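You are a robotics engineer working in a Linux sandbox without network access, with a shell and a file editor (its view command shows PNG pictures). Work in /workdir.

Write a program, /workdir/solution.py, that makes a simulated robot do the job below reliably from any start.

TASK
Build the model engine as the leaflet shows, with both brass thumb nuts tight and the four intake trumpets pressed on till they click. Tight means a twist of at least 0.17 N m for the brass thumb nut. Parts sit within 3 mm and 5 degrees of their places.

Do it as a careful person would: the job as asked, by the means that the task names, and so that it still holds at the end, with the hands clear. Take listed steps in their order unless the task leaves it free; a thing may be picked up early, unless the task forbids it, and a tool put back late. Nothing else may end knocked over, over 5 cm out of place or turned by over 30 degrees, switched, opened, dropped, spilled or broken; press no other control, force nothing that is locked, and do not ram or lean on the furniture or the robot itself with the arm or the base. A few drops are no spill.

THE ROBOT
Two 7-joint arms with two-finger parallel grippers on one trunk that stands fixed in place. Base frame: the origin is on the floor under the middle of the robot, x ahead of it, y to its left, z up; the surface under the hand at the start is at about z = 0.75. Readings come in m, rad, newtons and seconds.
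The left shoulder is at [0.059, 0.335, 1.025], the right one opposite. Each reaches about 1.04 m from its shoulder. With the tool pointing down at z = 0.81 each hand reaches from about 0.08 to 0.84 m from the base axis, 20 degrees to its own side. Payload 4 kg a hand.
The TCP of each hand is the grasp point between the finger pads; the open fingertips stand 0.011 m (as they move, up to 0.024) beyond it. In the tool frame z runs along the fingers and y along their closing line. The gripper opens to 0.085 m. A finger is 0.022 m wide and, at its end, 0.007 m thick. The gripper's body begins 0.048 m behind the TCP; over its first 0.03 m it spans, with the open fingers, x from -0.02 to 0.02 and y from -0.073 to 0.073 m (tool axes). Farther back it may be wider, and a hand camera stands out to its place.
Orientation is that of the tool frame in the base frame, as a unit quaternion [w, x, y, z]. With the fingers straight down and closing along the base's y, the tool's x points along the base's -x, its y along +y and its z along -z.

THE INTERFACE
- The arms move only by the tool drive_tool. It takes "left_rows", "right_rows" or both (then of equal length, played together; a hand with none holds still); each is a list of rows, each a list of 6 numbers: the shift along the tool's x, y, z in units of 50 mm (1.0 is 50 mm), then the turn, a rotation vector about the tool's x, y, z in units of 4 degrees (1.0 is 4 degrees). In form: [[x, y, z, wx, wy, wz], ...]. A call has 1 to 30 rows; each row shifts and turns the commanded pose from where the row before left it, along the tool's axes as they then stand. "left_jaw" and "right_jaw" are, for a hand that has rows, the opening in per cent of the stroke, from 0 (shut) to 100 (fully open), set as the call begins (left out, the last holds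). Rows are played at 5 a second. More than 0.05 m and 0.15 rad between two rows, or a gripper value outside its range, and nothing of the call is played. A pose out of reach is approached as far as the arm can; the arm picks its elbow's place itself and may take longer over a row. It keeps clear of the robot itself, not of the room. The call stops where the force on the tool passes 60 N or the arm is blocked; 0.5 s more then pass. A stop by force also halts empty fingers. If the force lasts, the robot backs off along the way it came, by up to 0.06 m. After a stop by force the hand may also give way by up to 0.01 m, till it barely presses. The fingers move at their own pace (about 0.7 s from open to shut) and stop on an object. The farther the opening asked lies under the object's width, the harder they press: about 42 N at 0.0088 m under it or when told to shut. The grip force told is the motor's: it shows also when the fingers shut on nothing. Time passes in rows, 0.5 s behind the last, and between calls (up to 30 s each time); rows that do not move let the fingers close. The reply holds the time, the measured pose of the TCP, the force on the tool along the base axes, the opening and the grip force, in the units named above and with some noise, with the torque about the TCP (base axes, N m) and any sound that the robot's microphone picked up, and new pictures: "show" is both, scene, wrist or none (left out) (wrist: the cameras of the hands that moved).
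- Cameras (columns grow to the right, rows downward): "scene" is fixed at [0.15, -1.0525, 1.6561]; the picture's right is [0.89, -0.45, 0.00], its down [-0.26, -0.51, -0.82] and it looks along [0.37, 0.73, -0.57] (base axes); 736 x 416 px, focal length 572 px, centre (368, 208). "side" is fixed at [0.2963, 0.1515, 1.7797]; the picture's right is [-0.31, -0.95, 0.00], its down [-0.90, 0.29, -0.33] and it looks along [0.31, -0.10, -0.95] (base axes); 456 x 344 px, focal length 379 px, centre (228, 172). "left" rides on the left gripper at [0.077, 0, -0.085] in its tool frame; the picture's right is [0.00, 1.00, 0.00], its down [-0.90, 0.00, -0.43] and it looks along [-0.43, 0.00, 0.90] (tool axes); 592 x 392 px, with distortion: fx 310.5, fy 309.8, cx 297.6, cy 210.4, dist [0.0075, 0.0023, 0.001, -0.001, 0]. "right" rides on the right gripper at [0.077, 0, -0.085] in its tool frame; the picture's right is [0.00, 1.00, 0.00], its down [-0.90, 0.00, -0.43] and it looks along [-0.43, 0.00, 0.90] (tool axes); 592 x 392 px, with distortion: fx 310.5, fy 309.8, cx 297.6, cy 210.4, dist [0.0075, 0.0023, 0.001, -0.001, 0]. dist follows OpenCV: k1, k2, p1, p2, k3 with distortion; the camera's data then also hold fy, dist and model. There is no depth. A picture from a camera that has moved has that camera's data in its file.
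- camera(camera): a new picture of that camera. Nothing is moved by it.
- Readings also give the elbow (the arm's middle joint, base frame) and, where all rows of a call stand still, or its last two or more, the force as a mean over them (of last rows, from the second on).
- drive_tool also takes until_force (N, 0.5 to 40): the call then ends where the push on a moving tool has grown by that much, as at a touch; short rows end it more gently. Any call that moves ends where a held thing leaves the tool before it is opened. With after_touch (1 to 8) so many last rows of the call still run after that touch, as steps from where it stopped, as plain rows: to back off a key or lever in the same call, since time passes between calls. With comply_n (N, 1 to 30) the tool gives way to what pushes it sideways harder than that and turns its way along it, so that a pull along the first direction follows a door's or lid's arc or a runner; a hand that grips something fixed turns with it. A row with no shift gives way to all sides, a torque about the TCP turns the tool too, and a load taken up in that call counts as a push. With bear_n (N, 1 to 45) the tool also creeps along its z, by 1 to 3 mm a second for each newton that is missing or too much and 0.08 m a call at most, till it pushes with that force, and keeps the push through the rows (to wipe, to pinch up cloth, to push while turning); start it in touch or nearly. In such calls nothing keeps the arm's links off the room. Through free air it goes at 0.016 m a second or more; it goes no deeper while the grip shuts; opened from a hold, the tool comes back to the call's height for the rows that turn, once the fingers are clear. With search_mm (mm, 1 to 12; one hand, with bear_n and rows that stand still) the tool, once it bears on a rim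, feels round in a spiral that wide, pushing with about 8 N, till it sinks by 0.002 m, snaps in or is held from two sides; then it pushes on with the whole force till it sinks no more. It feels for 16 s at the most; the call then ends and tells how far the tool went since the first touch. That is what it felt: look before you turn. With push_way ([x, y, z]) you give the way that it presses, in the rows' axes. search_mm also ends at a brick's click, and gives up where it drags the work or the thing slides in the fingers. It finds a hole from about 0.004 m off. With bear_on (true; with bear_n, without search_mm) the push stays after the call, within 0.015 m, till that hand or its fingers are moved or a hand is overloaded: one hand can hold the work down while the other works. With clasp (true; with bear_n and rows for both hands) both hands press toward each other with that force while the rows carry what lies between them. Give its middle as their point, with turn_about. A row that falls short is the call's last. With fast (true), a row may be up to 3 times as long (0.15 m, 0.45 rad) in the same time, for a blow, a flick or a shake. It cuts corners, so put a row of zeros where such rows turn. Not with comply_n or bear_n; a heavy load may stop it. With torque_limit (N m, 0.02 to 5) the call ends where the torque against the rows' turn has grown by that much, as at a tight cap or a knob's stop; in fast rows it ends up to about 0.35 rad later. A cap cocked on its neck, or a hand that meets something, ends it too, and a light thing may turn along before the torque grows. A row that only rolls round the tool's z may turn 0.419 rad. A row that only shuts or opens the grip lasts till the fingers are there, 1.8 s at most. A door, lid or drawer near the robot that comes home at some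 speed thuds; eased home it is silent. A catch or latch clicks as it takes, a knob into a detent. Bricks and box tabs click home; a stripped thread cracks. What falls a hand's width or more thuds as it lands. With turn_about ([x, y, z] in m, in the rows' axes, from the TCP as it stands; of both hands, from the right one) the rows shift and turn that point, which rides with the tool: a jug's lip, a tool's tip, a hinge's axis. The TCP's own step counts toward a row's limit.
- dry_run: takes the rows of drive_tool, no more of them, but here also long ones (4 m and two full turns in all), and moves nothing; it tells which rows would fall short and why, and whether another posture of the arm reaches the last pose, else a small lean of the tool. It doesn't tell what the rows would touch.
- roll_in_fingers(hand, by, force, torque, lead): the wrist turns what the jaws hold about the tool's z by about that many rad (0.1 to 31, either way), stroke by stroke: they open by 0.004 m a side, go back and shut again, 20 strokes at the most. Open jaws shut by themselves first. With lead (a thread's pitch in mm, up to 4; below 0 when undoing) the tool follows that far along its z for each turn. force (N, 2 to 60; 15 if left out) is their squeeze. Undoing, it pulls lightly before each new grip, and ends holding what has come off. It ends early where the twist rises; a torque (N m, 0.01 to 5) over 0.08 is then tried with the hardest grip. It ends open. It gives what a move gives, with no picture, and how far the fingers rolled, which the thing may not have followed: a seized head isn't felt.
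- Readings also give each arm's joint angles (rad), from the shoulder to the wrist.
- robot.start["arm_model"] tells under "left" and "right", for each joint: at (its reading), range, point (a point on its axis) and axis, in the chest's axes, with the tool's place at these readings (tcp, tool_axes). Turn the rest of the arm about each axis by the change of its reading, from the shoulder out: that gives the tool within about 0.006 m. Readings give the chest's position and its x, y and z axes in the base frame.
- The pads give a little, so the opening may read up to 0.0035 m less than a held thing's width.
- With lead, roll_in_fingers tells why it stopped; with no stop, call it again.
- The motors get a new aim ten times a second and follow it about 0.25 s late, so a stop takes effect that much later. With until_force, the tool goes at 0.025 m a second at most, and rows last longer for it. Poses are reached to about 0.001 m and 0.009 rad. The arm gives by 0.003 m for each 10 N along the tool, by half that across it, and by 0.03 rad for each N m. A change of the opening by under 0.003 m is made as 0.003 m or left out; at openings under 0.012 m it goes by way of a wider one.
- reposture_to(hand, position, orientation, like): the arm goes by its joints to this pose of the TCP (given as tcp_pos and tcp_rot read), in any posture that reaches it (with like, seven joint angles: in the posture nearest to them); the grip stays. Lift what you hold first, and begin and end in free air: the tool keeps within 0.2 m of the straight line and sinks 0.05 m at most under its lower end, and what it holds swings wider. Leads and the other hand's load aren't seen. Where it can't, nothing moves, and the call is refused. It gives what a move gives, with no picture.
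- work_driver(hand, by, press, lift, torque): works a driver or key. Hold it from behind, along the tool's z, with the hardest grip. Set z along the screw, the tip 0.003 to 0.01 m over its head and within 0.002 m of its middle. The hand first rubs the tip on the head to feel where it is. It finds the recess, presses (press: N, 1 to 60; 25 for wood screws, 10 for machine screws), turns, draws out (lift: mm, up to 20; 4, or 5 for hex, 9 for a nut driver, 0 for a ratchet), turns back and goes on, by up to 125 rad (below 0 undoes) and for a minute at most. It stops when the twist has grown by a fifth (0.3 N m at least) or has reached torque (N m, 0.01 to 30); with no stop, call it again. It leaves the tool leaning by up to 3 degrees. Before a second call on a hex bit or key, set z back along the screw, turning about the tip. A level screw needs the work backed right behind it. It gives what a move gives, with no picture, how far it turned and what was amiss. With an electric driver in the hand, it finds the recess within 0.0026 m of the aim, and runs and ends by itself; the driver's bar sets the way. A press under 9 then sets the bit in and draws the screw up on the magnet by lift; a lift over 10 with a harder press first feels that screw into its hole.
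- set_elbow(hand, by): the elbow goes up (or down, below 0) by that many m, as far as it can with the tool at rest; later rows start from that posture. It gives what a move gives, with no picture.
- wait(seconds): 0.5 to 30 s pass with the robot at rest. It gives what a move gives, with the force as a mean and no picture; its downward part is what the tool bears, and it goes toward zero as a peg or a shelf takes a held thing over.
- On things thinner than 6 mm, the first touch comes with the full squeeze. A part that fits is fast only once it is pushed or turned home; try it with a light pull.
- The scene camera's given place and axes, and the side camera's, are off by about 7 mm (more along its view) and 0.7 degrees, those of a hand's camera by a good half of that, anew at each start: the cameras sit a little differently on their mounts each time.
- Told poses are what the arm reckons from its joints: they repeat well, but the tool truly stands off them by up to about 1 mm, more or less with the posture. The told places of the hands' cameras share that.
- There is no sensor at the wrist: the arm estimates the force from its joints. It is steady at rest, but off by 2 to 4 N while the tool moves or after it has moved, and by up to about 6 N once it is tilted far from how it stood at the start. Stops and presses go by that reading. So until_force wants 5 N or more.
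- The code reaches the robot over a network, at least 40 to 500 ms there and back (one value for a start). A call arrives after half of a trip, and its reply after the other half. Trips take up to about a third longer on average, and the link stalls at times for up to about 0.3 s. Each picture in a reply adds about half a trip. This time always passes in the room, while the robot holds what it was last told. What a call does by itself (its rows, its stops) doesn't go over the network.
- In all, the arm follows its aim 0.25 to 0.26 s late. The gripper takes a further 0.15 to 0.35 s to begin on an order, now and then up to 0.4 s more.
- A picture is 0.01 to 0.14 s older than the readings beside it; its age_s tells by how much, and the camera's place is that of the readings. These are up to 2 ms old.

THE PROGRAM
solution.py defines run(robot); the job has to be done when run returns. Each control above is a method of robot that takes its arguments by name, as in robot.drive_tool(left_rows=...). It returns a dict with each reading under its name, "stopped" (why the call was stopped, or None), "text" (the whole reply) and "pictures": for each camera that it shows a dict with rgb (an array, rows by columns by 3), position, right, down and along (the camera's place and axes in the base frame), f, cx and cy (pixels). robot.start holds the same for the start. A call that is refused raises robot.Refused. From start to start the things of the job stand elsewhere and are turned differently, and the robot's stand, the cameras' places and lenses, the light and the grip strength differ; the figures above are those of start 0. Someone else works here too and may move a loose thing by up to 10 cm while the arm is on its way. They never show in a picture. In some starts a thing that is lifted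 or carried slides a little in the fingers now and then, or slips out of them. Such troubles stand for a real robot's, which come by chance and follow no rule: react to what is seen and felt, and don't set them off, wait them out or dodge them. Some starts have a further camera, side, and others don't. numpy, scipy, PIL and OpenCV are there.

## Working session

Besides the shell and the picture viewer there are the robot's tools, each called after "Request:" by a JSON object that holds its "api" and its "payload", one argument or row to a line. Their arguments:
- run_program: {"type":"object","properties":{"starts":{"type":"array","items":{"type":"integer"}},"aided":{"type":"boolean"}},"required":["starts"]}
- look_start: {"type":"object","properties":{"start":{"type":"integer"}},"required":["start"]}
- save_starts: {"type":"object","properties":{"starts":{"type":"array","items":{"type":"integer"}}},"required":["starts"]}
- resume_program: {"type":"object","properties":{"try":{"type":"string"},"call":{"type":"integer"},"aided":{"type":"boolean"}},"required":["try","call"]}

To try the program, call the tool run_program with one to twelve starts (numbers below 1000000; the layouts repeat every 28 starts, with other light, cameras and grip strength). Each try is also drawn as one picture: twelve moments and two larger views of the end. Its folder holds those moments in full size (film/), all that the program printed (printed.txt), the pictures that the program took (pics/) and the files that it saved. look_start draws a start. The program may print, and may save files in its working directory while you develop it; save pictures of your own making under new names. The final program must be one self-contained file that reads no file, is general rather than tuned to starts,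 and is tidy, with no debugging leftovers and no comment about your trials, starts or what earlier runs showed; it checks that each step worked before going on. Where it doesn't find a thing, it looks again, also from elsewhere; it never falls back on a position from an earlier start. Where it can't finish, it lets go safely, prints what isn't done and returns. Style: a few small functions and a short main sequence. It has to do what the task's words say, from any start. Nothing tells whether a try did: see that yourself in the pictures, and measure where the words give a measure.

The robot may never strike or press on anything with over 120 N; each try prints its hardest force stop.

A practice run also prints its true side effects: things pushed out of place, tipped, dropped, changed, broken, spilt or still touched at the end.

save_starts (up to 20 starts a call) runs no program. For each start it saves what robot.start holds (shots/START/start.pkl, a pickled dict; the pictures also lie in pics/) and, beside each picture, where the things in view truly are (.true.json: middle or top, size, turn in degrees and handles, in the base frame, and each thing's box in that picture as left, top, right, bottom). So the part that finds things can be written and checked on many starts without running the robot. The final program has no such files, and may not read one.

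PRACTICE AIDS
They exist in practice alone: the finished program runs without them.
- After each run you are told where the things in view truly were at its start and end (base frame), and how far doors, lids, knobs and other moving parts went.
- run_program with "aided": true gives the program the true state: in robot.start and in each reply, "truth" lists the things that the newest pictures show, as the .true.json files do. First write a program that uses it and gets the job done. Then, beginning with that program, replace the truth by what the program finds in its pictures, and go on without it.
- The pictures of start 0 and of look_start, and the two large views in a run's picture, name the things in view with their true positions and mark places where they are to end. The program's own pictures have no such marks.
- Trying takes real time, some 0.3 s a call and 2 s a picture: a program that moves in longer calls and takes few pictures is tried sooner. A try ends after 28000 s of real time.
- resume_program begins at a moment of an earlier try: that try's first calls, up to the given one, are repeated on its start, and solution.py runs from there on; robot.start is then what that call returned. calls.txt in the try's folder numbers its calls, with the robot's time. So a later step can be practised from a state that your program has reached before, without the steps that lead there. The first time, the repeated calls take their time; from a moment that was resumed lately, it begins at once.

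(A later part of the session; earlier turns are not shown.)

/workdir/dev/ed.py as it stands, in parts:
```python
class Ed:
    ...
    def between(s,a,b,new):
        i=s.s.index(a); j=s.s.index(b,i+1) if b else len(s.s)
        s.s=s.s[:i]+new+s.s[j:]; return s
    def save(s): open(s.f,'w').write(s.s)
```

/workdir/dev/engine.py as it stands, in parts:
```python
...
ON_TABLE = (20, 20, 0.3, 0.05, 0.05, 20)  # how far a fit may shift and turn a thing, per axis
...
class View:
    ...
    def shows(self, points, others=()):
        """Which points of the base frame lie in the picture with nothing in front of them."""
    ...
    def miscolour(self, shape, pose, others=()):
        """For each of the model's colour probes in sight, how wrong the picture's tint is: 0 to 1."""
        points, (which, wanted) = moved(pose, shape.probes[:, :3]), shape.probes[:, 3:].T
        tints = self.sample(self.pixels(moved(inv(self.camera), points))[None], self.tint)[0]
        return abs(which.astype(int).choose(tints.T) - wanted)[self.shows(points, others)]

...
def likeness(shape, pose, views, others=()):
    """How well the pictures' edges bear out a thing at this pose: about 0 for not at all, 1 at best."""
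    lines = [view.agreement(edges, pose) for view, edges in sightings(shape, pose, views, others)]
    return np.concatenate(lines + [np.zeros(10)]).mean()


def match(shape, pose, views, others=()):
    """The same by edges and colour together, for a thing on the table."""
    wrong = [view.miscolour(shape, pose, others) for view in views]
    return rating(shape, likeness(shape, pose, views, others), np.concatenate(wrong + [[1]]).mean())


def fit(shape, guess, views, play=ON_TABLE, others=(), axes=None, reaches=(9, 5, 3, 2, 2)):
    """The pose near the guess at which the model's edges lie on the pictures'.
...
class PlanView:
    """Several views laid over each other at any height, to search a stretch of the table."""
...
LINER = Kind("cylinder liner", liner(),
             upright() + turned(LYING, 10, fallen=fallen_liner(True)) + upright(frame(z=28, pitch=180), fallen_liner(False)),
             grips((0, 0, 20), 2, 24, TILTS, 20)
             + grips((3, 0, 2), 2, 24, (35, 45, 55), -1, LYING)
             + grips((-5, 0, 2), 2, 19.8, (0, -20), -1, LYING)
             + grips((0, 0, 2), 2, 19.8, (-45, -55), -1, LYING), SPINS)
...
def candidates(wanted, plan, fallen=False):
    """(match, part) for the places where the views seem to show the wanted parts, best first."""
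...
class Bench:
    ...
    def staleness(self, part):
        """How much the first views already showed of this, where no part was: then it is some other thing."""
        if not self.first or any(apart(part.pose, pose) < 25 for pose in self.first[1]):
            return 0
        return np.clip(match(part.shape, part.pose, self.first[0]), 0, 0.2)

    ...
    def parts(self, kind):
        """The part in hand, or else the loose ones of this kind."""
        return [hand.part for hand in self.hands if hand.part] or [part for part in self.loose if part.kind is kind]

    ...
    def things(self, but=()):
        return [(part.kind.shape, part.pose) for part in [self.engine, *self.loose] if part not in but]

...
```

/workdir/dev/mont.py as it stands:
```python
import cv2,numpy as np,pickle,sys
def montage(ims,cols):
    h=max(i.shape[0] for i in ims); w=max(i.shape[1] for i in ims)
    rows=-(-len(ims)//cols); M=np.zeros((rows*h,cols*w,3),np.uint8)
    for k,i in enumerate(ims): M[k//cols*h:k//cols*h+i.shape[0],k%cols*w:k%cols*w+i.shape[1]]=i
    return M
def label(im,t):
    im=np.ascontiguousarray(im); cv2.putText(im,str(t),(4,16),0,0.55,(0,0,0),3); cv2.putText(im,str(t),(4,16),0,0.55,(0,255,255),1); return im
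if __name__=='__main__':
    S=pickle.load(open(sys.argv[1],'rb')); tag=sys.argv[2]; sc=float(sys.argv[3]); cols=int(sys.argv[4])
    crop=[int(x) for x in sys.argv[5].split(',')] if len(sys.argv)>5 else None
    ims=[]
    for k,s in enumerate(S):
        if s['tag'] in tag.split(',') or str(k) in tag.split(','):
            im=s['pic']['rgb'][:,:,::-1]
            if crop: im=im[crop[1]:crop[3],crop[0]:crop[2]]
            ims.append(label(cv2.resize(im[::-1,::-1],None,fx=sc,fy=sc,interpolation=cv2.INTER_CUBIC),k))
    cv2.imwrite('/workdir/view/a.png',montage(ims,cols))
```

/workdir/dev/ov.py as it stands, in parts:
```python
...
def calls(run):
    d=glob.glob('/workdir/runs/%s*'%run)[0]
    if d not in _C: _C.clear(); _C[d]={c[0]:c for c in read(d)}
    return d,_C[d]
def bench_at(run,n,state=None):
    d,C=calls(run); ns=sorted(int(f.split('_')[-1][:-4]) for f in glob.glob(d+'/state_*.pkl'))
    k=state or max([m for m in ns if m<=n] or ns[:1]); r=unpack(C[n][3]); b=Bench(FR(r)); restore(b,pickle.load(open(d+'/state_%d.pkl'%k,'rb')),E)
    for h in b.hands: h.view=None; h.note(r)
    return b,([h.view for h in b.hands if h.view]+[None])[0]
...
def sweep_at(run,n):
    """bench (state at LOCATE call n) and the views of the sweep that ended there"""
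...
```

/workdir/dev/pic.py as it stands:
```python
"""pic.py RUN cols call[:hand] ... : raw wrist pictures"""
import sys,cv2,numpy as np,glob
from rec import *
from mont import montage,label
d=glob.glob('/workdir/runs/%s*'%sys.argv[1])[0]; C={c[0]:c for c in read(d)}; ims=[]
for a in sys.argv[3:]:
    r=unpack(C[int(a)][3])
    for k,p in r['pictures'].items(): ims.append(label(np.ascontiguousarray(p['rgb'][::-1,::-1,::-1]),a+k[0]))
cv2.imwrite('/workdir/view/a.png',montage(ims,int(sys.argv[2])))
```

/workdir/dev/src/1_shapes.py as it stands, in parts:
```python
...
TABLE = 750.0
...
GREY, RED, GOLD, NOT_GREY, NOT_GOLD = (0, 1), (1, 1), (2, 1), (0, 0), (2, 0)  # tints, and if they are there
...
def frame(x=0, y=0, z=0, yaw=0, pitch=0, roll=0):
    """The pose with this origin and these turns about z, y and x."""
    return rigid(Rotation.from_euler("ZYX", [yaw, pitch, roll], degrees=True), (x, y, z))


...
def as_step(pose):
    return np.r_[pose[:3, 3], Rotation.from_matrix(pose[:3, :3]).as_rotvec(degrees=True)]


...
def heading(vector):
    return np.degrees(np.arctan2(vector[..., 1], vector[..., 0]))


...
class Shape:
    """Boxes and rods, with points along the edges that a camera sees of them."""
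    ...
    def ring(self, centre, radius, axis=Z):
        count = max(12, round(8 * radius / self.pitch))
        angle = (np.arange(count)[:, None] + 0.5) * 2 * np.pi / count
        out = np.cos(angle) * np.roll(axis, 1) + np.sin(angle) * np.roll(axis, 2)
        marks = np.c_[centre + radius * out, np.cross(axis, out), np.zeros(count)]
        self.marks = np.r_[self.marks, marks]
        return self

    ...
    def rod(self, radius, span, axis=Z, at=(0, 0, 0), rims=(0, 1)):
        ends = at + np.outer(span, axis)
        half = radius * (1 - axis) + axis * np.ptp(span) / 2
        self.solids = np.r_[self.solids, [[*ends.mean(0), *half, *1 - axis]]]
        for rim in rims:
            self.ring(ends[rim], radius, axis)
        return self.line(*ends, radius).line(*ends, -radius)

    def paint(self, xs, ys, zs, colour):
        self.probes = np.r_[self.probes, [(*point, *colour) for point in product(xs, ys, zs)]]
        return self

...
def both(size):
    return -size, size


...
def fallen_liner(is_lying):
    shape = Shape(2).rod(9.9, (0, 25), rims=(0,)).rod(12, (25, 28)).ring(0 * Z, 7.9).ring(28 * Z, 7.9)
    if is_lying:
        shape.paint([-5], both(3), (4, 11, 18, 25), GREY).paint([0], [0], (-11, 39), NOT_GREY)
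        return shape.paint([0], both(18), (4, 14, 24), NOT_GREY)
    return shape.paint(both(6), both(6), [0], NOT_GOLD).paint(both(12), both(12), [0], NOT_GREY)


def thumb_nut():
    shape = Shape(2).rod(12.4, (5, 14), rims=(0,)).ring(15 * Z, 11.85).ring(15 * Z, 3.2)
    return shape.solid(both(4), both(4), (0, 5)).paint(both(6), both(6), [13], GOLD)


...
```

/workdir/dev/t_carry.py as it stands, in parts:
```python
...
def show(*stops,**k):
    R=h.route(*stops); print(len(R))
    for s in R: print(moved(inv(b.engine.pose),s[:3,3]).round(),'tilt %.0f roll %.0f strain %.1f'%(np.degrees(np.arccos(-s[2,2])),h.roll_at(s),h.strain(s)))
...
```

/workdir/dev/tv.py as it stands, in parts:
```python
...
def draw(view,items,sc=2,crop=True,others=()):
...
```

```bash
cd /workdir/runs; for r in 52 54 53; do echo == $r; cut -c1-200 032_start$r/log.txt | grep -v "  eng\|lower left -\|lower left 0" | head -130; done
```

```text
== 52
   8   14 LOCATE 48s engine [594.9 51.2 -90.3] {'block': 1, 'cover': 1, ' head': 1, 'shaft': 2, ' rest': 1, 'b nut': 2, 'umpet': 4, 'liner': 4}
  10   52   spot 36/36/38/38/71/71/36/36 m 17 [0.4 -0.9 0.0 -0.0 -0.0 -0.1]
  16   60   took w 24.8
  19   66 DROPPED thumb nut [ 440.0 -280.0]
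  19   66    TRUE brass thumb nut [ 446.0 -276.0  757.0] 170.0 0
  19   66    TRUE brass thumb nut [749.0 -46.0 757.0] 143.0 0
  19   66 TROUBLE min() iterable argument is empty
  23   75   spot 68/68/68/68/68/68 m 50 [0.5 0.5 -0.0 -0.0 0.0 -0.1]
  27   80   took w 23.7
  30   85 DROPPED cylinder liner [460.0 120.0]
  30   85    TRUE cylinder liner [441.0 228.0 764.0] -148.0 0
  30   85    TRUE cylinder liner [491.0 299.0 764.0] -139.0 0
  30   85    TRUE cylinder liner [445.0 411.0 764.0] 175.0 0
  30   85    TRUE cylinder liner [464.0  96.0 761.0] 17.0 85
  31   88   spot 8/8/9/9/62/62/8/8 m -3 [0.2 0.4 -0.0 -0.0 -0.0 -0.0]
  35   94   took w 23.2
  37   98    TEXT: None | heard: thud
  38   99 DROPPED cylinder liner [380.0 160.0]
  38   99    TRUE cylinder liner [441.0 228.0 764.0] -148.0 0
  38   99    TRUE cylinder liner [360.0 131.0 764.0] -120.0 0
  38   99    TRUE cylinder liner [445.0 411.0 764.0] 175.0 0
  38   99    TRUE cylinder liner [464.0  96.0 761.0] 17.0 85
  39  102   spot 64/64/29/29/64/64/29/29 m 14 [0.5 0.2 -0.0 -0.0 -0.0 -0.1]
  43  108   took w 23.2
  46  113 DROPPED cylinder liner [380.0  40.0]
  46  113    TRUE cylinder liner [374.0  -3.0 764.0] 134.0 180
  46  113    TRUE cylinder liner [360.0 131.0 764.0] -120.0 0
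  46  113    TRUE cylinder liner [445.0 411.0 764.0] 175.0 0
  46  113    TRUE cylinder liner [464.0  96.0 761.0] 17.0 85
  55  130 LOCATE 58s engine [594.7 51.2 -90.3] {'block': 1, 'cover': 1, ' head': 1, 'shaft': 2, ' rest': 1, 'b nut': 2, 'umpet': 4, 'liner': 4}
  57  164 PLAN cylinder liner l cost 24 from [459.8 109.5 9.7] tilt 35 -> stage0 [460.0 200.0] tilt 50 0.5s J56 [19.8 72.3]
  58  169   spot 57/57/10/10/19/19/14/14 m 13 [0.1 1.0 0.2 0.7 -0.0 -0.1]
  62  175   took w 23.2
  63  179   held 17/14/11/29/15/17/38/15 [-0.1 -0.0 0.4 -0.2 -0.4 -0.0] w 23.2
  65  182   lower left 2.5 [-147.8 -134.7 0.7] F [0.9 0.8 -1.6] STOP
  67  185    TRUE cylinder liner [374.0  -3.0 764.0] 134.0 180
  67  185    TRUE cylinder liner [360.0 131.0 764.0] -120.0 0
  67  185    TRUE cylinder liner [445.0 411.0 764.0] 175.0 0
  67  185    TRUE cylinder liner [460.0 199.0 764.0] 12.0 0
== 54
   8   18 LOCATE 47s engine [520.6 -100.3 151.0] {'block': 1, 'cover': 1, ' head': 1, 'shaft': 2, ' rest': 1, 'b nut': 2, 'umpet': 4, 'liner': 4}
  10   57   spot 32/32/32/32/22/22/32/32 m 23 [-0.4 0.4 0.0 -0.0 0.0 -0.1]
  14   64   took w 24.5
  17   70 DROPPED thumb nut [ 380.0 -200.0]
  17   70    TRUE brass thumb nut [ 861.0 -338.0  757.0] 10.0 0
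  17   70    TRUE brass thumb nut [ 396.0 -209.0  757.0] -30.0 0
  17   70 TROUBLE min() iterable argument is empty
  21   80   spot 66/66/10/10/66/66/9/9 m -4 [-0.2 0.9 -0.0 -0.0 -0.0 0.0]
  26   87   took w 23.6
  29   92 DROPPED cylinder liner [460.0 200.0]
  29   92    TRUE cylinder liner [527.0  38.0 764.0] 127.0 0
  29   92    TRUE cylinder liner [788.0 222.0 764.0] -165.0 0
  29   92    TRUE cylinder liner [613.0  62.0 764.0] 157.0 0
  29   92    TRUE cylinder liner [460.0 164.0 764.0] 123.0 0
  30   96   spot 60/60/12/12/61/61/14/14 m 0 [-0.2 0.6 -0.0 -0.0 0.0 0.0]
  34  103   took w 23.6
  37  109 DROPPED cylinder liner [400.0  60.0]
  37  109    TRUE cylinder liner [527.0  38.0 764.0] 127.0 0
  37  109    TRUE cylinder liner [788.0 222.0 764.0] -165.0 0
  37  109    TRUE cylinder liner [334.0  46.0 764.0] 67.0 180
  37  109    TRUE cylinder liner [460.0 164.0 764.0] 123.0 0
  38  112   spot 77/77/8/8/77/77/8/8 m -3 [-0.4 0.7 -0.0 -0.0 -0.0 -0.0]
  45  122    !! take the fingers did not find the cylinder liner [] [-3.4]
  45  122 TROUBLE the fingers did not find the cylinder liner
  55  145 LOCATE 51s engine [520.6 -100.3 151.0] {'block': 1, 'cover': 1, ' head': 1, 'shaft': 2, ' rest': 1, 'b nut': 2, 'umpet': 4, 'liner': 4}
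== 53
   8   14 LOCATE 47s engine [599.0 -68.7 93.6] {'block': 1, 'cover': 1, ' head': 1, 'shaft': 2, ' rest': 1, 'b nut': 2, 'umpet': 4, 'liner': 4}
  10   54   spot 20/20/34/34/33/33/22/22 m 7 [-1.0 1.2 0.0 -0.0 0.0 0.1]
  14   60   took w 24.5
  17   66 DROPPED thumb nut [ 380.0 -280.0]
  17   66    TRUE brass thumb nut [ 837.0 -354.0  757.0] -6.0 0
  17   66    TRUE brass thumb nut [ 387.0 -282.0  757.0] -44.0 0
  17   66 TROUBLE min() iterable argument is empty
  21   76   spot 52/52/12/12/52/52/12/12 m -1 [-0.2 0.3 -0.0 -0.0 0.0 -0.0]
  26   83   took w 23.8
  29   88 DROPPED cylinder liner [520.0 240.0]
  29   88    TRUE cylinder liner [423.0 252.0 764.0] -59.0 0
  29   88    TRUE cylinder liner [497.0 218.0 761.0] -54.0 85
  29   88    TRUE cylinder liner [ 543.0 -223.0  764.0] 54.0 0
  29   88    TRUE cylinder liner [846.0 164.0 764.0] -112.0 0
  30   92   spot 63/63/3/3/63/63/3/3 m -9 [0.5 0.5 0.0 -0.0 -0.0 0.0]
  35   99   took w 24.1
  37  104    TEXT: None | heard: thud
  38  105 DROPPED cylinder liner [380.0  20.0]
  38  105    TRUE cylinder liner [393.0  28.0 764.0] -57.0 0
  38  105    TRUE cylinder liner [497.0 218.0 761.0] -54.0 85
  38  105    TRUE cylinder liner [ 543.0 -223.0  764.0] 54.0 0
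  38  105    TRUE cylinder liner [846.0 164.0 764.0] -112.0 0
  40  112   spot 18/18/11/11/65/65/18/18 m 4 [-0.3 0.6 0.0 -0.0 0.0 0.1]
  46  120   took w 23.8
  49  125 DROPPED cylinder liner [ 460.0 -120.0]
  49  125    TRUE cylinder liner [393.0  28.0 764.0] -57.0 0
  49  125    TRUE cylinder liner [497.0 218.0 761.0] -54.0 85
  49  125    TRUE cylinder liner [ 492.0 -154.0  761.0] 58.0 85
  49  125    TRUE cylinder liner [846.0 164.0 764.0] -112.0 0
  58  144 LOCATE 57s engine [599.1 -68.6 93.5] {'block': 1, 'cover': 1, ' head': 1, 'shaft': 1, 'umpet': 4, 'b nut': 2, 'liner': 4}
  60  178 PLAN cylinder liner l cost 42 from [508.8 225.6 9.8] tilt 0 -> stage1 [373.0 -67.9] tilt 0 1.2s J56 [18.3 72.5]
  61  181   spot 29/29/10/10/21/21/6/6 m 5 [-0.0 -0.1 -0.5 0.1 -0.0 -0.0]
  65  187   took w 20.2
  66  192   held 3/17/-10/42/16/0/45/21 [-0.1 -0.1 1.2 -0.0 -0.2 -0.1] w 20.2
  68  195   lower left 1.3 [15.0 225.5 9.3] F [0.8 -0.1 0.9] 
  71  199    TRUE cylinder liner [393.0  28.0 764.0] -57.0 0
  71  199    TRUE cylinder liner [378.0 -81.0 761.0] 34.0 85
  71  199    TRUE cylinder liner [ 492.0 -154.0  761.0] 58.0 85
  71  199    TRUE cylinder liner [846.0 164.0 764.0] -112.0 0
  73  204 PLAN cylinder liner r cost 24 from [373.0 -67.9 9.9] tilt 45 -> stage0 [440.0 -120.0] tilt 40 0.4s J56 [26.7 78.3]
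  74  208   spot 35/35/22/22/15/15/20/20 m 15 [0.1 -1.0 0.9 0.7 0.0 -0.1]
  79  216   took w 24.1
  80  220   held 14/24/23/26/26/23/48/29 [-0.1 -0.1 1.1 -0.0 0.1 0.0] w 24.1
  82  223   lower left 1.9 [-41.7 162.6 0.0] F [-0.7 -0.3 1.5] 
  85  227    TRUE cylinder liner [393.0  28.0 764.0] -57.0 0
  85  227    TRUE cylinder liner [ 439.0 -120.0  764.0] 30.0 0
  85  227    TRUE cylinder liner [ 492.0 -154.0  761.0] 58.0 85
  85  227    TRUE cylinder liner [846.0 164.0 764.0] -112.0 0
  86  227 PLAN cylinder liner r cost 54 from [481.5 -147.0 9.9] tilt 35 -> stage0 [440.0 -240.0] tilt 50 1.4s J56 [31.5 95.5]
  87  236   spot 52/52/14/14/13/13/3/3 m 2 [-0.0 1.3 0.0 0.7 -0.0 -0.1]
  89  239   lower left 5.5  F [-0.1 0.7 13.4] 
  89  239    !! take the hand met something on its way to the cylinder liner [] [2.2]
  89  239 TROUBLE the hand met something on its way to the cylinder liner
  99  264 LOCATE 57s engine [599.0 -68.5 93.5] {'block': 1, 'cover': 1, ' head': 1, 'shaft': 2, ' rest': 1, 'b nut': 2, 'umpet': 4, 'liner': 4}
 101  298 PLAN cylinder liner r cost 65 from [481.4 -147.0 9.8] tilt 35 -> stage0 [440.0 -240.0] tilt 50 1.4s J56 [35.3 82.0]
 103  307   spot 54/54/5/5/13/13/2/2 m 2 [-0.0 1.1 -0.0 0.8 -0.0 -0.1]
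 105  311   lower left 5.1  F [1.0 1.6 10.7] 
 105  311    !! take the hand met something on its way to the cylinder liner [] [2.0]
 105  311 TROUBLE the hand met something on its way to the cylinder liner
 115  333 LOCATE 46s engine [599.0 -68.6 93.5] {'block': 1, 'cover': 1, ' head': 1, 'shaft': 1, 'b nut': 2, 'umpet': 4, 'liner': 4}
 117  367 PLAN cylinder liner l cost 74 from [481.2 -146.5 9.8] tilt 20 -> stage1 [487.0 27.9] tilt 20 1.2s J56 [19.8 72.9]
 118  372   spot 64/64/11/11/3/3/7/7 m 4 [0.0 0.1 -0.1 0.1 0.0 -0.0]
 120  376   lower left 8.6  F [2.6 0.9 0.9] STOP
 120  376    !! take the hand met something on its way to the cylinder liner [] [4.9]
 120  376 TROUBLE the hand met something on its way to the cylinder liner
 129  394 LOCATE 45s engine [599.1 -68.6 93.5] {'block': 1, 'cover': 1, ' head': 1, 'shaft': 1, 'b nut': 2, 'umpet': 4, 'liner': 4}
 131  428 PLAN cylinder liner l cost 74 from [481.4 -146.9 9.8] tilt 20 -> stage1 [487.0 52.1] tilt 20 1.2s J56 [22.8 73.4]
 132  434   spot 35/35/8/8/23/23/12/12 m 7 [-0.0 -0.3 -0.6 -0.2 -0.0 0.0]
 134  438   lower left 8.3  F [0.1 2.3 11.1] 
 134  438    !! take the hand met something on its way to the cylinder liner [] [7.4]
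 134  438 TROUBLE the hand met something on its way to the cylinder liner
 143  460 LOCATE 48s engine [599.1 -68.6 93.5] {'block': 1, 'cover': 1, ' head': 1, 'shaft': 1, 'b nut': 2, 'umpet': 4, 'liner': 4}
 145  494 PLAN cylinder liner r cost 75 from [481.4 -146.9 9.8] tilt 35 -> stage1 [433.0 -227.9] tilt 35 1.4s J56 [40.4 84.9]
 146  497   spot 35/35/9/9/22/22/9/9 m 1 [0.0 0.4 0.0 0.0 0.0 -0.0]
 148  501   lower left 4.2  F [2.5 0.8 9.9] 
 148  501    !! take the hand met something on its way to the cylinder liner [] [1.7]
 148  501 TROUBLE the hand met something on its way to the cylinder liner
 157  520 LOCATE 50s engine [599.0 -68.6 93.5] {'block': 1, 'cover': 1, ' head': 1, 'shaft': 2, ' rest': 1, 'b nut': 2, 'umpet': 4, 'liner': 4}
 159  554 PLAN cylinder liner r cost 76 from [481.5 -146.8 9.8] tilt 0 -> stage1 [487.0 27.9] tilt 0 1.4s J56 [43.0 85.7]
 161  563   spot 46/46/4/4/9/9/0/0 m 0 [-0.0 0.7 -0.4 -0.1 -0.0 0.0]
 163  567   lower left 11.2  F [0.0 -0.8 3.9] STOP
 163  567    !! take the hand met something on its way to the cylinder liner [] [-0.3]
 163  567 TROUBLE the hand met something on its way to the cylinder liner
 173  589 LOCATE 48s engine [599.0 -68.5 93.5] {'block': 1, 'cover': 1, ' head': 1, 'shaft': 2, ' rest': 1, 'b nut': 2, 'umpet': 4, 'liner': 4}
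 175  623 PLAN cylinder liner l cost 76 from [481.1 -146.7 9.8] tilt 0 -> stage1 [453.0 227.9] tilt 0 1.3s J56 [23.3 73.2]
 176  627   spot 58/58/1/1/9/9/19/19 m 12 [0.0 -0.1 0.2 0.1 0.0 -0.0]
 178  631   lower left 11.7  F [2.2 0.6 1.7] STOP
 178  631    !! take the hand met something on its way to the cylinder liner [] [12.7]
 178  631 TROUBLE the hand met something on its way to the cylinder liner
 187  650 LOCATE 46s engine [599.1 -68.6 93.5] {'block': 1, 'cover': 1, ' head': 1, 'shaft': 2, ' rest': 1, 'b nut': 2, 'umpet': 4, 'liner': 4}
```

```bash
cd /workdir/dev; cut -c1-200 ../runs/032_start55/log.txt | grep -v "  eng\|lower left -\|lower left 0\|TRUE cyl.*764" | head -90; python pic.py 032_start53 3 87 103 118 132 161 176
```

```text
   8   17 LOCATE 49s engine [574.0 13.8 -93.5] {'block': 1, 'cover': 1, ' head': 1, 'shaft': 2, ' rest': 1, 'b nut': 2, 'umpet': 4, 'liner': 4}
  10   56   spot 36/36/24/24/73/73/35/35 m 21 [0.6 -0.0 -0.0 0.0 0.0 -0.0]
  14   63   took w 25.3
  17   69 DROPPED thumb nut [ 460.0 -200.0]
  17   69    TRUE brass thumb nut [ 747.0 -100.0  757.0] -49.0 0
  17   69    TRUE brass thumb nut [ 467.0 -198.0  757.0] 14.0 0
  18   73   spot 7/7/0/0/72/72/7/7 m 0 [1.0 0.3 -0.0 0.0 0.0 0.1]
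  25   83   took w 25.3
  27   88    TEXT: None | heard: thud
  28   90 DROPPED thumb nut [380.0  20.0]
  28   90    TRUE brass thumb nut [388.0  21.0 757.0] -57.0 0
  28   90    TRUE brass thumb nut [ 467.0 -198.0  757.0] 14.0 0
  30   98   spot 66/66/5/5/66/66/5/5 m -8 [-0.4 0.6 0.0 0.0 0.0 -0.1]
  37  107   took w 23.6
  40  113 DROPPED cylinder liner [420.0 220.0]
  40  113    TRUE cylinder liner [378.0 274.0 761.0] 71.0 85
  41  117   spot 7/7/6/6/64/64/8/8 m -4 [-0.6 0.3 0.0 -0.0 0.0 0.0]
  45  123   took w 23.9
  48  129 DROPPED cylinder liner [380.0 280.0]
  48  129    TRUE cylinder liner [377.0 272.0 761.0] 71.0 85
  49  132   spot 56/56/5/5/56/56/5/5 m -7 [-0.4 0.8 -0.0 -0.0 -0.0 0.0]
  53  139   took w 23.6
  56  144 DROPPED cylinder liner [380.0 -80.0]
  56  144    TRUE cylinder liner [377.0 272.0 761.0] 71.0 85
  65  164 LOCATE 59s engine [573.8 14.0 -93.5] {'block': 1, 'cover': 1, ' head': 1, 'shaft': 2, ' rest': 1, 'b nut': 2, 'umpet': 4, 'liner': 4}
  67  198 PLAN cylinder liner r cost 43 from [364.2 275.6 9.8] tilt 0 -> stage1 [413.0 172.1] tilt 0 1.0s J56 [26.2 78.6]
  68  202   spot 57/57/2/2/22/22/4/4 m 3 [0.1 0.2 0.5 1.1 0.0 -0.1]
  72  209   took w 19.6
  73  212   held -10/33/42/50/25/4/35/28 [-2.3 0.0 2.3 -0.0 -7.2 0.0] w 19.6
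  75  215   lower left 1.9 [-147.9 -170.8 9.7] F [0.5 -1.0 2.0] STOP
  77  219    TRUE cylinder liner [417.0 163.0 761.0] 29.0 85
  79  224 PLAN cylinder liner l cost 24 from [413.0 172.1 9.9] tilt 35 -> stage0 [400.0 80.0] tilt 50 0.4s J56 [16.9 74.6]
  80  228    !! spot the cylinder liner is not where it was [7.1 7.1 14.5 14.5] [13.5]
  80  228    !! take the cylinder liner is not where it was [7.1 7.1 14.5 14.5] [13.5]
  80  228 TROUBLE the cylinder liner is not where it was
  89  249 LOCATE 58s engine [574.0 13.9 -93.5] {'block': 1, 'cover': 1, ' head': 1, 'shaft': 2, ' rest': 1, 'b nut': 2, 'umpet': 4, 'liner': 4}
  91  283 PLAN cylinder liner l cost 24 from [410.7 175.2 9.8] tilt 35 -> stage0 [400.0 80.0] tilt 50 0.4s J56 [33.9 77.7]
  92  289    !! spot the cylinder liner is not where it was [11.6 11.6 9.9 9.9] [9.2]
  92  289    !! take the cylinder liner is not where it was [11.6 11.6 9.9 9.9] [9.2]
  92  289 TROUBLE the cylinder liner is not where it was
 101  310 LOCATE 54s engine [573.9 13.9 -93.5] {'block': 1, 'cover': 1, ' head': 1, 'shaft': 2, ' rest': 1, 'b nut': 2, 'umpet': 4, 'liner': 4}
 103  344 PLAN cylinder liner l cost 24 from [410.8 175.1 9.8] tilt 35 -> stage0 [400.0 80.0] tilt 50 0.4s J56 [30.6 75.7]
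 104  350    !! spot the cylinder liner is not where it was [9.7 9.7 13.6 13.6] [12.6]
 104  350    !! take the cylinder liner is not where it was [9.7 9.7 13.6 13.6] [12.6]
 104  350 TROUBLE the cylinder liner is not where it was
 113  372 LOCATE 47s engine [573.9 14.0 -93.5] {'block': 1, 'cover': 1, ' head': 1, 'shaft': 2, ' rest': 1, 'b nut': 2, 'umpet': 4, 'liner': 4}
 115  406 PLAN cylinder liner l cost 24 from [410.6 175.2 9.8] tilt 35 -> stage0 [400.0 80.0] tilt 50 0.4s J56 [28.2 74.8]
 116  412    !! spot the cylinder liner is not where it was [10.7 10.7 12.0 12.0] [11.2]
 116  412    !! take the cylinder liner is not where it was [10.7 10.7 12.0 12.0] [11.2]
 116  412 TROUBLE the cylinder liner is not where it was
 125  434 LOCATE 49s engine [574.0 13.9 -93.5] {'block': 1, 'cover': 1, ' head': 1, 'shaft': 2, ' rest': 1, 'b nut': 2, 'umpet': 4, 'liner': 4}
 127  468 PLAN cylinder liner l cost 24 from [410.9 175.2 9.9] tilt 35 -> stage0 [400.0 80.0] tilt 50 0.4s J56 [25.3 73.8]
 128  474    !! spot the cylinder liner is not where it was [6.3 6.3 13.9 13.9] [13.0]
 128  474    !! take the cylinder liner is not where it was [6.3 6.3 13.9 13.9] [13.0]
 128  474 TROUBLE the cylinder liner is not where it was
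 137  495 LOCATE 50s engine [573.9 14.0 -93.5] {'block': 1, 'cover': 1, ' head': 1, 'shaft': 2, ' rest': 1, 'b nut': 2, 'umpet': 4, 'liner': 4}
 139  529 PLAN cylinder liner l cost 24 from [410.9 175.2 9.8] tilt 35 -> stage0 [400.0 80.0] tilt 50 0.4s J56 [22.9 73.3]
 140  535    !! spot the cylinder liner is not where it was [9.6 9.6 14.5 14.5] [13.5]
 140  535    !! take the cylinder liner is not where it was [9.6 9.6 14.5 14.5] [13.5]
 140  535 TROUBLE the cylinder liner is not where it was
 149  556 LOCATE 49s engine [573.9 14.1 -93.5] {'block': 1, 'cover': 1, ' head': 1, 'shaft': 2, ' rest': 1, 'b nut': 2, 'umpet': 4, 'liner': 4}
 151  591 PLAN cylinder liner l cost 24 from [410.7 175.3 9.8] tilt 35 -> stage0 [400.0 80.0] tilt 50 0.4s J56 [21.7 73.3]
 152  597    !! spot the cylinder liner is not where it was [10.3 10.3 10.0 10.0] [9.4]
 152  597    !! take the cylinder liner is not where it was [10.3 10.3 10.0 10.0] [9.4]
 152  597 TROUBLE the cylinder liner is not where it was
 161  618 LOCATE 47s engine [573.9 13.9 -93.5] {'block': 1, 'cover': 1, ' head': 1, 'shaft': 2, ' rest': 1, 'b nut': 2, 'umpet': 4, 'liner': 4}
 163  653 PLAN cylinder liner l cost 24 from [410.8 175.2 9.8] tilt 35 -> stage0 [400.0 80.0] tilt 50 0.4s J56 [19.6 72.2]
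 164  659    !! spot the cylinder liner is not where it was [10.5 10.5 12.0 12.0] [10.6]
 164  659    !! take the cylinder liner is not where it was [10.5 10.5 12.0 12.0] [10.6]
 164  659 TROUBLE the cylinder liner is not where it was
 173  682 LOCATE 47s engine [573.9 14.0 -93.5] {'block': 1, 'cover': 1, ' head': 1, 'shaft': 2, ' rest': 1, 'b nut': 2, 'umpet': 4, 'liner': 4}
```

View /workdir/view/a.png

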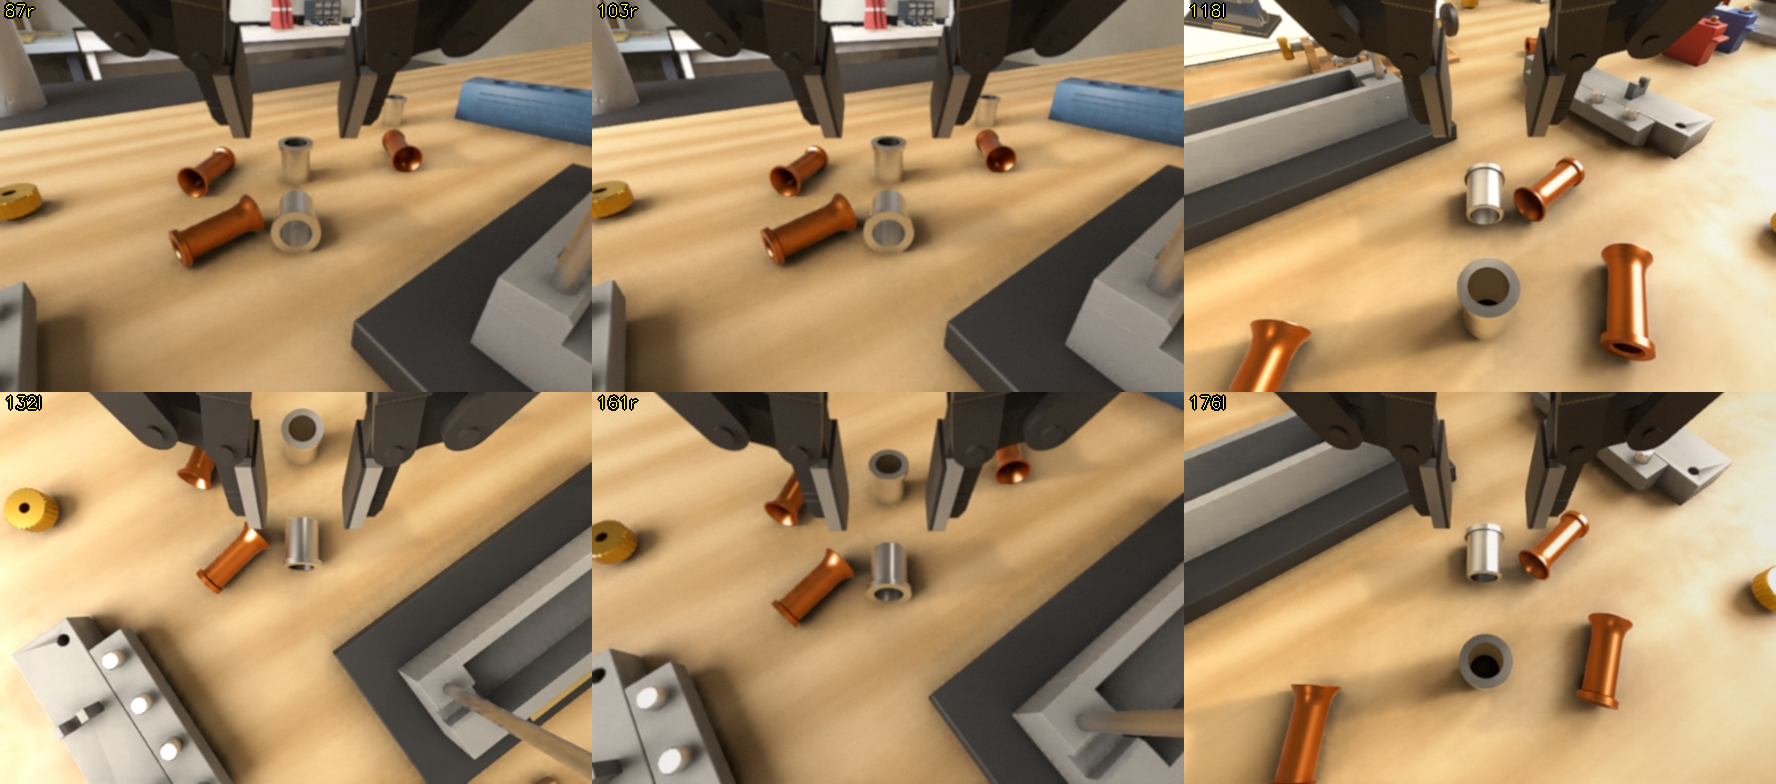

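```bash
cd /workdir/dev; cat > t_f5.py <<'E'
from ov import *
ims=[]
for run,n in (('032_start55',80),('032_start55',92),('032_start55',68),('032_start52',58),('032_start53',74),('032_start53',61)):
    b,v=bench_at(run,n); tip=(v.tool@frame(z=60))[:3,3]; p=min(b.parts(LINER),key=lambda p:norm(p.pose[:3,3]-tip)); others=b.things([p]); s=p.shape
    pose=fit(s,p.pose,[v],ON_TABLE,others,np.eye(4),(5,3,2,2))
    print(run,n,'lik %.2f match %.2f'%(likeness(s,pose,[v],others),match(s,pose,[v],others)),v.miscolour(s,pose,others).round(1),as_step(inv(p.pose)@pose))
    ims.append(draw(v,[(s,pose)],5))
show(ims,6)
E
python t_f5.py
cat > t_f6.py <<'E'
from ov import *
run='032_start53'
b,V0,T=sweep_at(run,8); first=V0,[p.pose for p in [b.engine]+b.loose]
for n in (8,58,99):
    b,V,T=sweep_at(run,n); b.first=first
    P=PlanView(V,BENCH,[(p.kind.shape,p.pose) for p in [b.engine]+b.loose if p.kind in (b.built,BLOCK,COVER,HEAD)])
    for s,p in candidates({CRANKSHAFT:1},P)[:4]: print(n,'%.2f %.2f'%(s,b.staleness(p)),p.pose[:3,3],heading(p.pose[:3,0]))
E
python t_f6.py
```

```text
032_start55 80 lik 0.21 match 0.12 [0.  0.  1.  0.3 0.2 0.1 1.  0.  1.  0.  0.  0.  0.  0.  0.  0. ] [-0.18 -0.03 -2.07  1.49  0.   -0.13]
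032_start55 92 lik 0.37 match 0.16 [0.  0.  1.  0.7 0.1 0.1 1.  0.4 1.  0.  0.  0.  0.  0.  0.  0. ] [-0.06 -0.2  -0.83  0.41 -0.   -0.03]
032_start55 68 lik 0.57 match 0.48 [0.  0.  0.  0.  0.4 0.4 0.4 0.4 0.  0.  0.  0.  0.  0.  0.  0. ] [ 0.06  0.21  0.53  1.07  0.   -0.09]
032_start52 58 lik 0.57 match 0.17 [0.  0.  1.  1.  0.2 0.3 1.  1.  1.  0.  0.  0.  0.  0.  0.  0. ] [ 0.06  0.99  0.23  0.62 -0.   -0.05]
032_start53 74 lik 0.31 match 0.21 [0.2 0.3 0.3 0.2 0.4 0.4 0.5 0.4 0.  0.  0.  0.  0.  0.  0.  0. ] [ 0.09  0.98  0.94  1.43  0.   -0.12]
032_start53 61 lik 0.53 match 0.36 [0.2 0.1 0.2 1.  0.1 0.  0.  1.  0.  0.  0.  0.  0.  0.  0.  0. ] [-0.02 -0.08 -0.47  0.13 -0.   -0.01]
8 0.59 0.00 [ 733.53 -177.65  774.64] -92.3673113883506
8 0.39 0.00 [ 738.51 -180.58  766.23] -94.38856588060229
8 0.29 0.20 [ 731.36 -219.97  774.73] 90.30301915965703
8 0.29 0.00 [ 739.69 -173.13  763.93] -92.74050304203628
58 0.61 0.00 [ 733.55 -177.55  774.7 ] -92.44841708966207
58 0.33 0.20 [ 731.24 -219.86  774.9 ] 85.71225517642047
58 0.29 0.00 [ 733.66 -177.62  774.56] 87.64423825249266
58 0.29 0.00 [ 739.45 -182.24  762.9 ] -91.83273230330958
99 0.59 0.00 [ 733.52 -177.58  774.51] -92.27778188614299
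99 0.32 0.20 [ 731.68 -219.1   774.  ] 86.90525188546752
99 0.30 0.00 [ 736.89 -180.35  764.66] -91.90622217811332
99 0.29 0.00 [ 738.65 -174.95  763.01] -92.88647351391636
```

View /workdir/view/a.png

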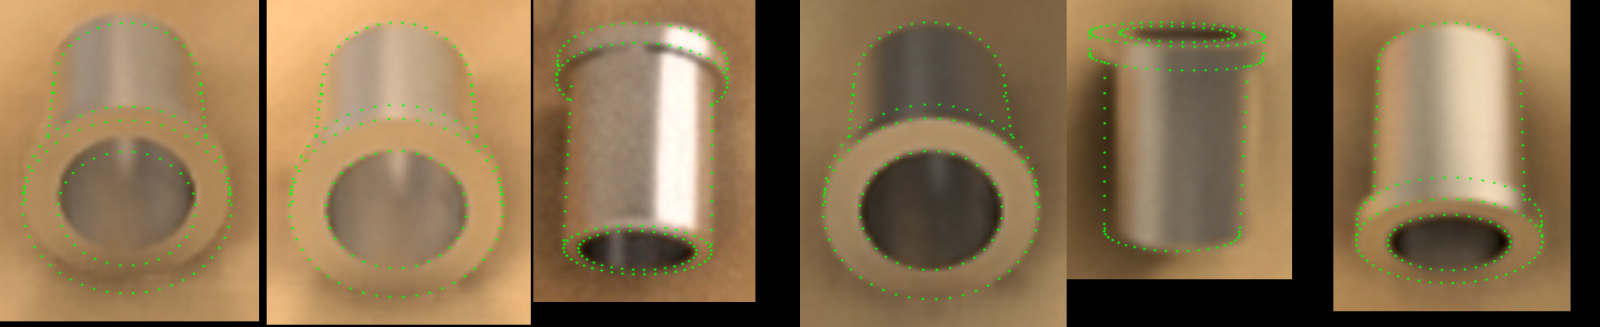

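```bash
cd /workdir/dev; cat > t_f6.py <<'E'
from ov import *
run='032_start53'
b,V0,T=sweep_at(run,8); first=V0,[p.pose for p in [b.engine]+b.loose]; print([p.pose[:2,3] for p in b.loose if p.kind is REST])
for n in (8,58,99,115):
    b,V,T=sweep_at(run,n); b.first=first
    P=PlanView(V,BENCH,[(p.kind.shape,p.pose) for p in [b.engine]+b.loose if p.kind in (b.built,BLOCK,COVER,HEAD,CRANKSHAFT)])
    for K in (REST,CAMSHAFT):
      for s,p in candidates({K:1},P)[:5]: print(n,K.name,'%.2f %.2f'%(s,b.staleness(p)),p.pose[:3,3],'%.0f'%heading(p.pose[:3,0]))
E
python t_f6.py
```

```text
[array([ 696.45, -175.65])]
8 shafts' rest 0.28 0.00 [ 696.45 -175.65  749.92] -94
8 shafts' rest 0.25 0.15 [ 749.57 -178.31  749.86] 87
8 shafts' rest 0.12 0.12 [ 554.98 -492.31  750.02] -88
8 shafts' rest 0.09 0.09 [ 543.14 -496.52  749.98] 83
8 shafts' rest 0.08 0.08 [ 563.44 -494.85  750.01] 82
8 camshaft 0.76 0.00 [ 696.05 -176.31  769.31] 88
8 camshaft 0.43 0.20 [ 694.87 -204.21  769.43] 88
8 camshaft 0.40 0.20 [ 696.26 -149.97  769.88] 92
8 camshaft 0.38 0.00 [ 702.36 -180.12  760.75] 89
8 camshaft 0.36 0.20 [ 620.19 -456.31  755.83] -0
58 shafts' rest 0.12 0.12 [ 555.1  -492.99  750.01] -88
58 shafts' rest 0.11 0.11 [ 746.78 -251.87  749.97] 2
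58 shafts' rest 0.10 0.11 [ 745.98 -219.34  750.01] -177
58 shafts' rest 0.10 0.09 [ 543.79 -497.42  750.02] 83
58 shafts' rest 0.09 0.08 [ 563.23 -494.31  750.  ] 82
58 camshaft 0.71 0.00 [ 695.91 -176.33  769.53] 87
58 camshaft 0.39 0.20 [ 694.63 -204.08  769.74] 88
58 camshaft 0.38 0.20 [ 696.71 -148.85  769.71] 89
58 camshaft 0.38 0.20 [ 619.36 -456.15  755.79] -0
58 camshaft 0.38 0.00 [ 701.07 -180.08  761.97] 88
99 shafts' rest 0.28 0.00 [ 696.44 -175.32  749.89] -94
99 shafts' rest 0.21 0.12 [ 747.93 -178.64  749.88] 86
99 shafts' rest 0.12 0.13 [ 556.37 -494.02  750.  ] -88
99 shafts' rest 0.09 0.09 [ 542.7  -496.8   749.99] 83
99 shafts' rest 0.09 0.09 [ 563.82 -495.46  750.  ] 82
99 camshaft 0.74 0.00 [ 696.11 -176.24  768.86] 87
99 camshaft 0.45 0.00 [ 695.75 -187.14  769.  ] 88
99 camshaft 0.41 0.00 [ 696.7  -164.7   768.71] 87
99 camshaft 0.37 0.20 [ 793.28 -505.64  761.38] 90
99 camshaft 0.37 0.20 [573.43 346.57 755.71] 95
115 shafts' rest 0.15 0.15 [550.81 420.25 750.02] -96
115 shafts' rest 0.10 0.09 [ 543.25 -496.63  750.  ] 83
115 shafts' rest 0.09 0.09 [501.09 479.51 750.  ] -3
115 shafts' rest 0.09 0.09 [502.37 474.27 750.01] 2
115 shafts' rest 0.09 0.09 [616.55 483.47 750.  ] -12
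115 camshaft 0.73 0.00 [ 696.29 -176.52  768.77] 87
115 camshaft 0.44 0.00 [ 696.06 -187.74  768.55] 88
115 camshaft 0.41 0.00 [ 700.35 -179.54  762.33] 86
115 camshaft 0.40 0.00 [ 696.78 -165.38  768.78] 88
115 camshaft 0.36 0.20 [573.49 346.53 755.73] 95
```

```bash
cd /workdir/dev; python - <<'E'
from ed import Ed
Ed('1_shapes.py').between("def fallen_liner(","def thumb_nut():",'''def fallen_liner(is_lying):
    shape = Shape(2, bonus=0.1 * is_lying).rod(9.9, (0, 25), rims=(0,)).rod(12, (25, 28))
    shape.ring(0 * Z, 7.9).ring(28 * Z, 7.9)
    if is_lying:
        return shape.paint([-9.5], both(2), (3, 8, 13, 18), GREY).paint([0], both(18), (4, 14, 24), NOT_GREY)
    return shape.paint(both(6), both(6), [0], NOT_GOLD).paint(both(12), both(12), [0], NOT_GREY)


''').save()
E
cat > t_f7.py <<'E'
from ov import *
UP,INV=LINER.lies[0],LINER.lies[3]
def both_(c,V,others):
    out=[]
    for lie in (UP,INV):
        s=lie.fallen or LINER.shape; best=(-1,-1)
        for dx,dy in ((0,0),(2,0),(-2,0),(0,2),(0,-2)):
            pose=fit(s,frame(c[0]+dx,c[1]+dy,TABLE)@lie.pose,V,ON_TABLE,others,np.eye(4),(5,3,2,2)); best=max(best,(likeness(s,pose,V,others),match(s,pose,V,others)))
        out+=best
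    return np.array(out)
for run in ['031_start44','031_start46','031_start47','031_start49','032_start52','032_start53','032_start54','032_start55'][int(sys.argv[1])::2]:
    d,C=calls(run); L=[int(l.split()[0]) for l in open(d+'/log.txt') if 'LOCATE' in l][:2]
    for n in L:
        b,V,T=sweep_at(run,n); others=b.things([p for p in b.loose if p.kind is LINER])
        for t in C[n][3]['truth']+[]:
            pass
        for t in T:
            if 'liner' in t['name'] and t['tilt'] in (0,180): print(run,n,'survey',t['tilt'],both_(np.array(t['centre'])*1000,V,others))
    for n in sorted(C):
        r=C[n][3]
        if len(r.get('pictures',{}))==1 and n<L[-1]:
            b,v=bench_at(run,n)
            for t in r.get('truth',[]):
                c=np.array(t['centre'])*1000
                if 'liner' in t['name'] and t['tilt'] in (0,180) and norm(c-v.tool[:3,3])<(140 if t['tilt'] else 75) and v.shows(c[None])[0]: print(run,n,'close ',t['tilt'],both_(c,[v],[]),'%.0f'%norm(c-v.tool[:3,3]))
E
python build.py; python t_f7.py 0 > /tmp/o0 & python t_f7.py 1 > /tmp/o1; wait; cat /tmp/o0 /tmp/o1 | sort -k3,3 -k4,4n | awk '{print}' | cut -c10- | column -c 200
```

```text
bash: column: command not found
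```

```bash
cat /tmp/o0 /tmp/o1 | sort -k3,3 -k4,4n | cut -c10- | paste - - 
```

```text
47 17 close  180 [0.56 0.39 0.73 0.68] 124	47 30 close  180 [0.33 0.14 0.41 0.29] 108
47 92 close  180 [0.51 0.15 0.64 0.25] 118	52 46 close  180 [0.52 0.36 0.78 0.73] 119
44 8 survey 0 [0.59 0.5  0.45 0.5 ]	44 8 survey 0 [0.6  0.53 0.47 0.53]
44 8 survey 0 [0.61 0.54 0.44 0.5 ]	44 8 survey 0 [0.62 0.54 0.47 0.53]
44 98 survey 0 [0.63 0.51 0.46 0.49]	46 8 survey 0 [0.49 0.38 0.39 0.42]
46 8 survey 0 [0.5  0.38 0.38 0.4 ]	46 8 survey 0 [0.52 0.41 0.4  0.43]
46 8 survey 0 [0.64 0.58 0.46 0.52]	46 97 survey 0 [0.61 0.5  0.43 0.45]
47 8 survey 0 [0.59 0.48 0.4  0.41]	47 8 survey 0 [0.62 0.54 0.45 0.48]
47 8 survey 0 [0.62 0.55 0.45 0.52]	47 8 survey 0 [0.63 0.54 0.43 0.47]
49 8 survey 0 [0.54 0.44 0.48 0.53]	49 8 survey 0 [0.6  0.53 0.47 0.51]
49 8 survey 0 [0.62 0.51 0.39 0.4 ]	49 8 survey 0 [0.63 0.56 0.45 0.47]
49 90 survey 0 [ 0.03 -0.11  0.01  0.01]	49 90 survey 0 [0.58 0.33 0.47 0.36]
49 90 survey 0 [0.63 0.33 0.5  0.39]	52 55 survey 0 [ 0.   -0.15  0.    0.  ]
52 55 survey 0 [0.58 0.44 0.35 0.35]	52 55 survey 0 [0.74 0.57 0.5  0.48]
52 8 survey 0 [0.56 0.42 0.37 0.37]	52 8 survey 0 [0.63 0.54 0.39 0.42]
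52 8 survey 0 [0.7  0.63 0.48 0.54]	52 8 survey 0 [0.72 0.66 0.5  0.56]
53 58 survey 0 [ 0.08 -0.06  0.07  0.06]	53 58 survey 0 [0.59 0.48 0.43 0.45]
53 58 survey 0 [0.62 0.5  0.42 0.45]	53 8 survey 0 [0.58 0.49 0.39 0.44]
53 8 survey 0 [0.61 0.48 0.42 0.45]	53 8 survey 0 [0.62 0.51 0.46 0.49]
53 8 survey 0 [0.66 0.6  0.45 0.52]	54 55 survey 0 [0.55 0.42 0.41 0.41]
54 55 survey 0 [0.6  0.52 0.45 0.51]	54 55 survey 0 [0.64 0.55 0.45 0.49]
54 8 survey 0 [0.6  0.5  0.43 0.47]	54 8 survey 0 [0.62 0.55 0.49 0.56]
54 8 survey 0 [0.64 0.56 0.45 0.48]	54 8 survey 0 [0.67 0.57 0.5  0.53]
55 65 survey 0 [0.54 0.42 0.37 0.39]	55 65 survey 0 [0.62 0.55 0.42 0.47]
55 65 survey 0 [0.67 0.49 0.49 0.48]	55 8 survey 0 [0.62 0.54 0.42 0.47]
55 8 survey 0 [0.64 0.57 0.49 0.56]	55 8 survey 0 [0.65 0.58 0.45 0.51]
55 8 survey 0 [0.67 0.56 0.48 0.52]	47 101 survey 180 [0.48 0.18 0.58 0.38]
52 55 survey 180 [0.39 0.26 0.65 0.63]	54 55 survey 180 [0.49 0.37 0.59 0.63]
```

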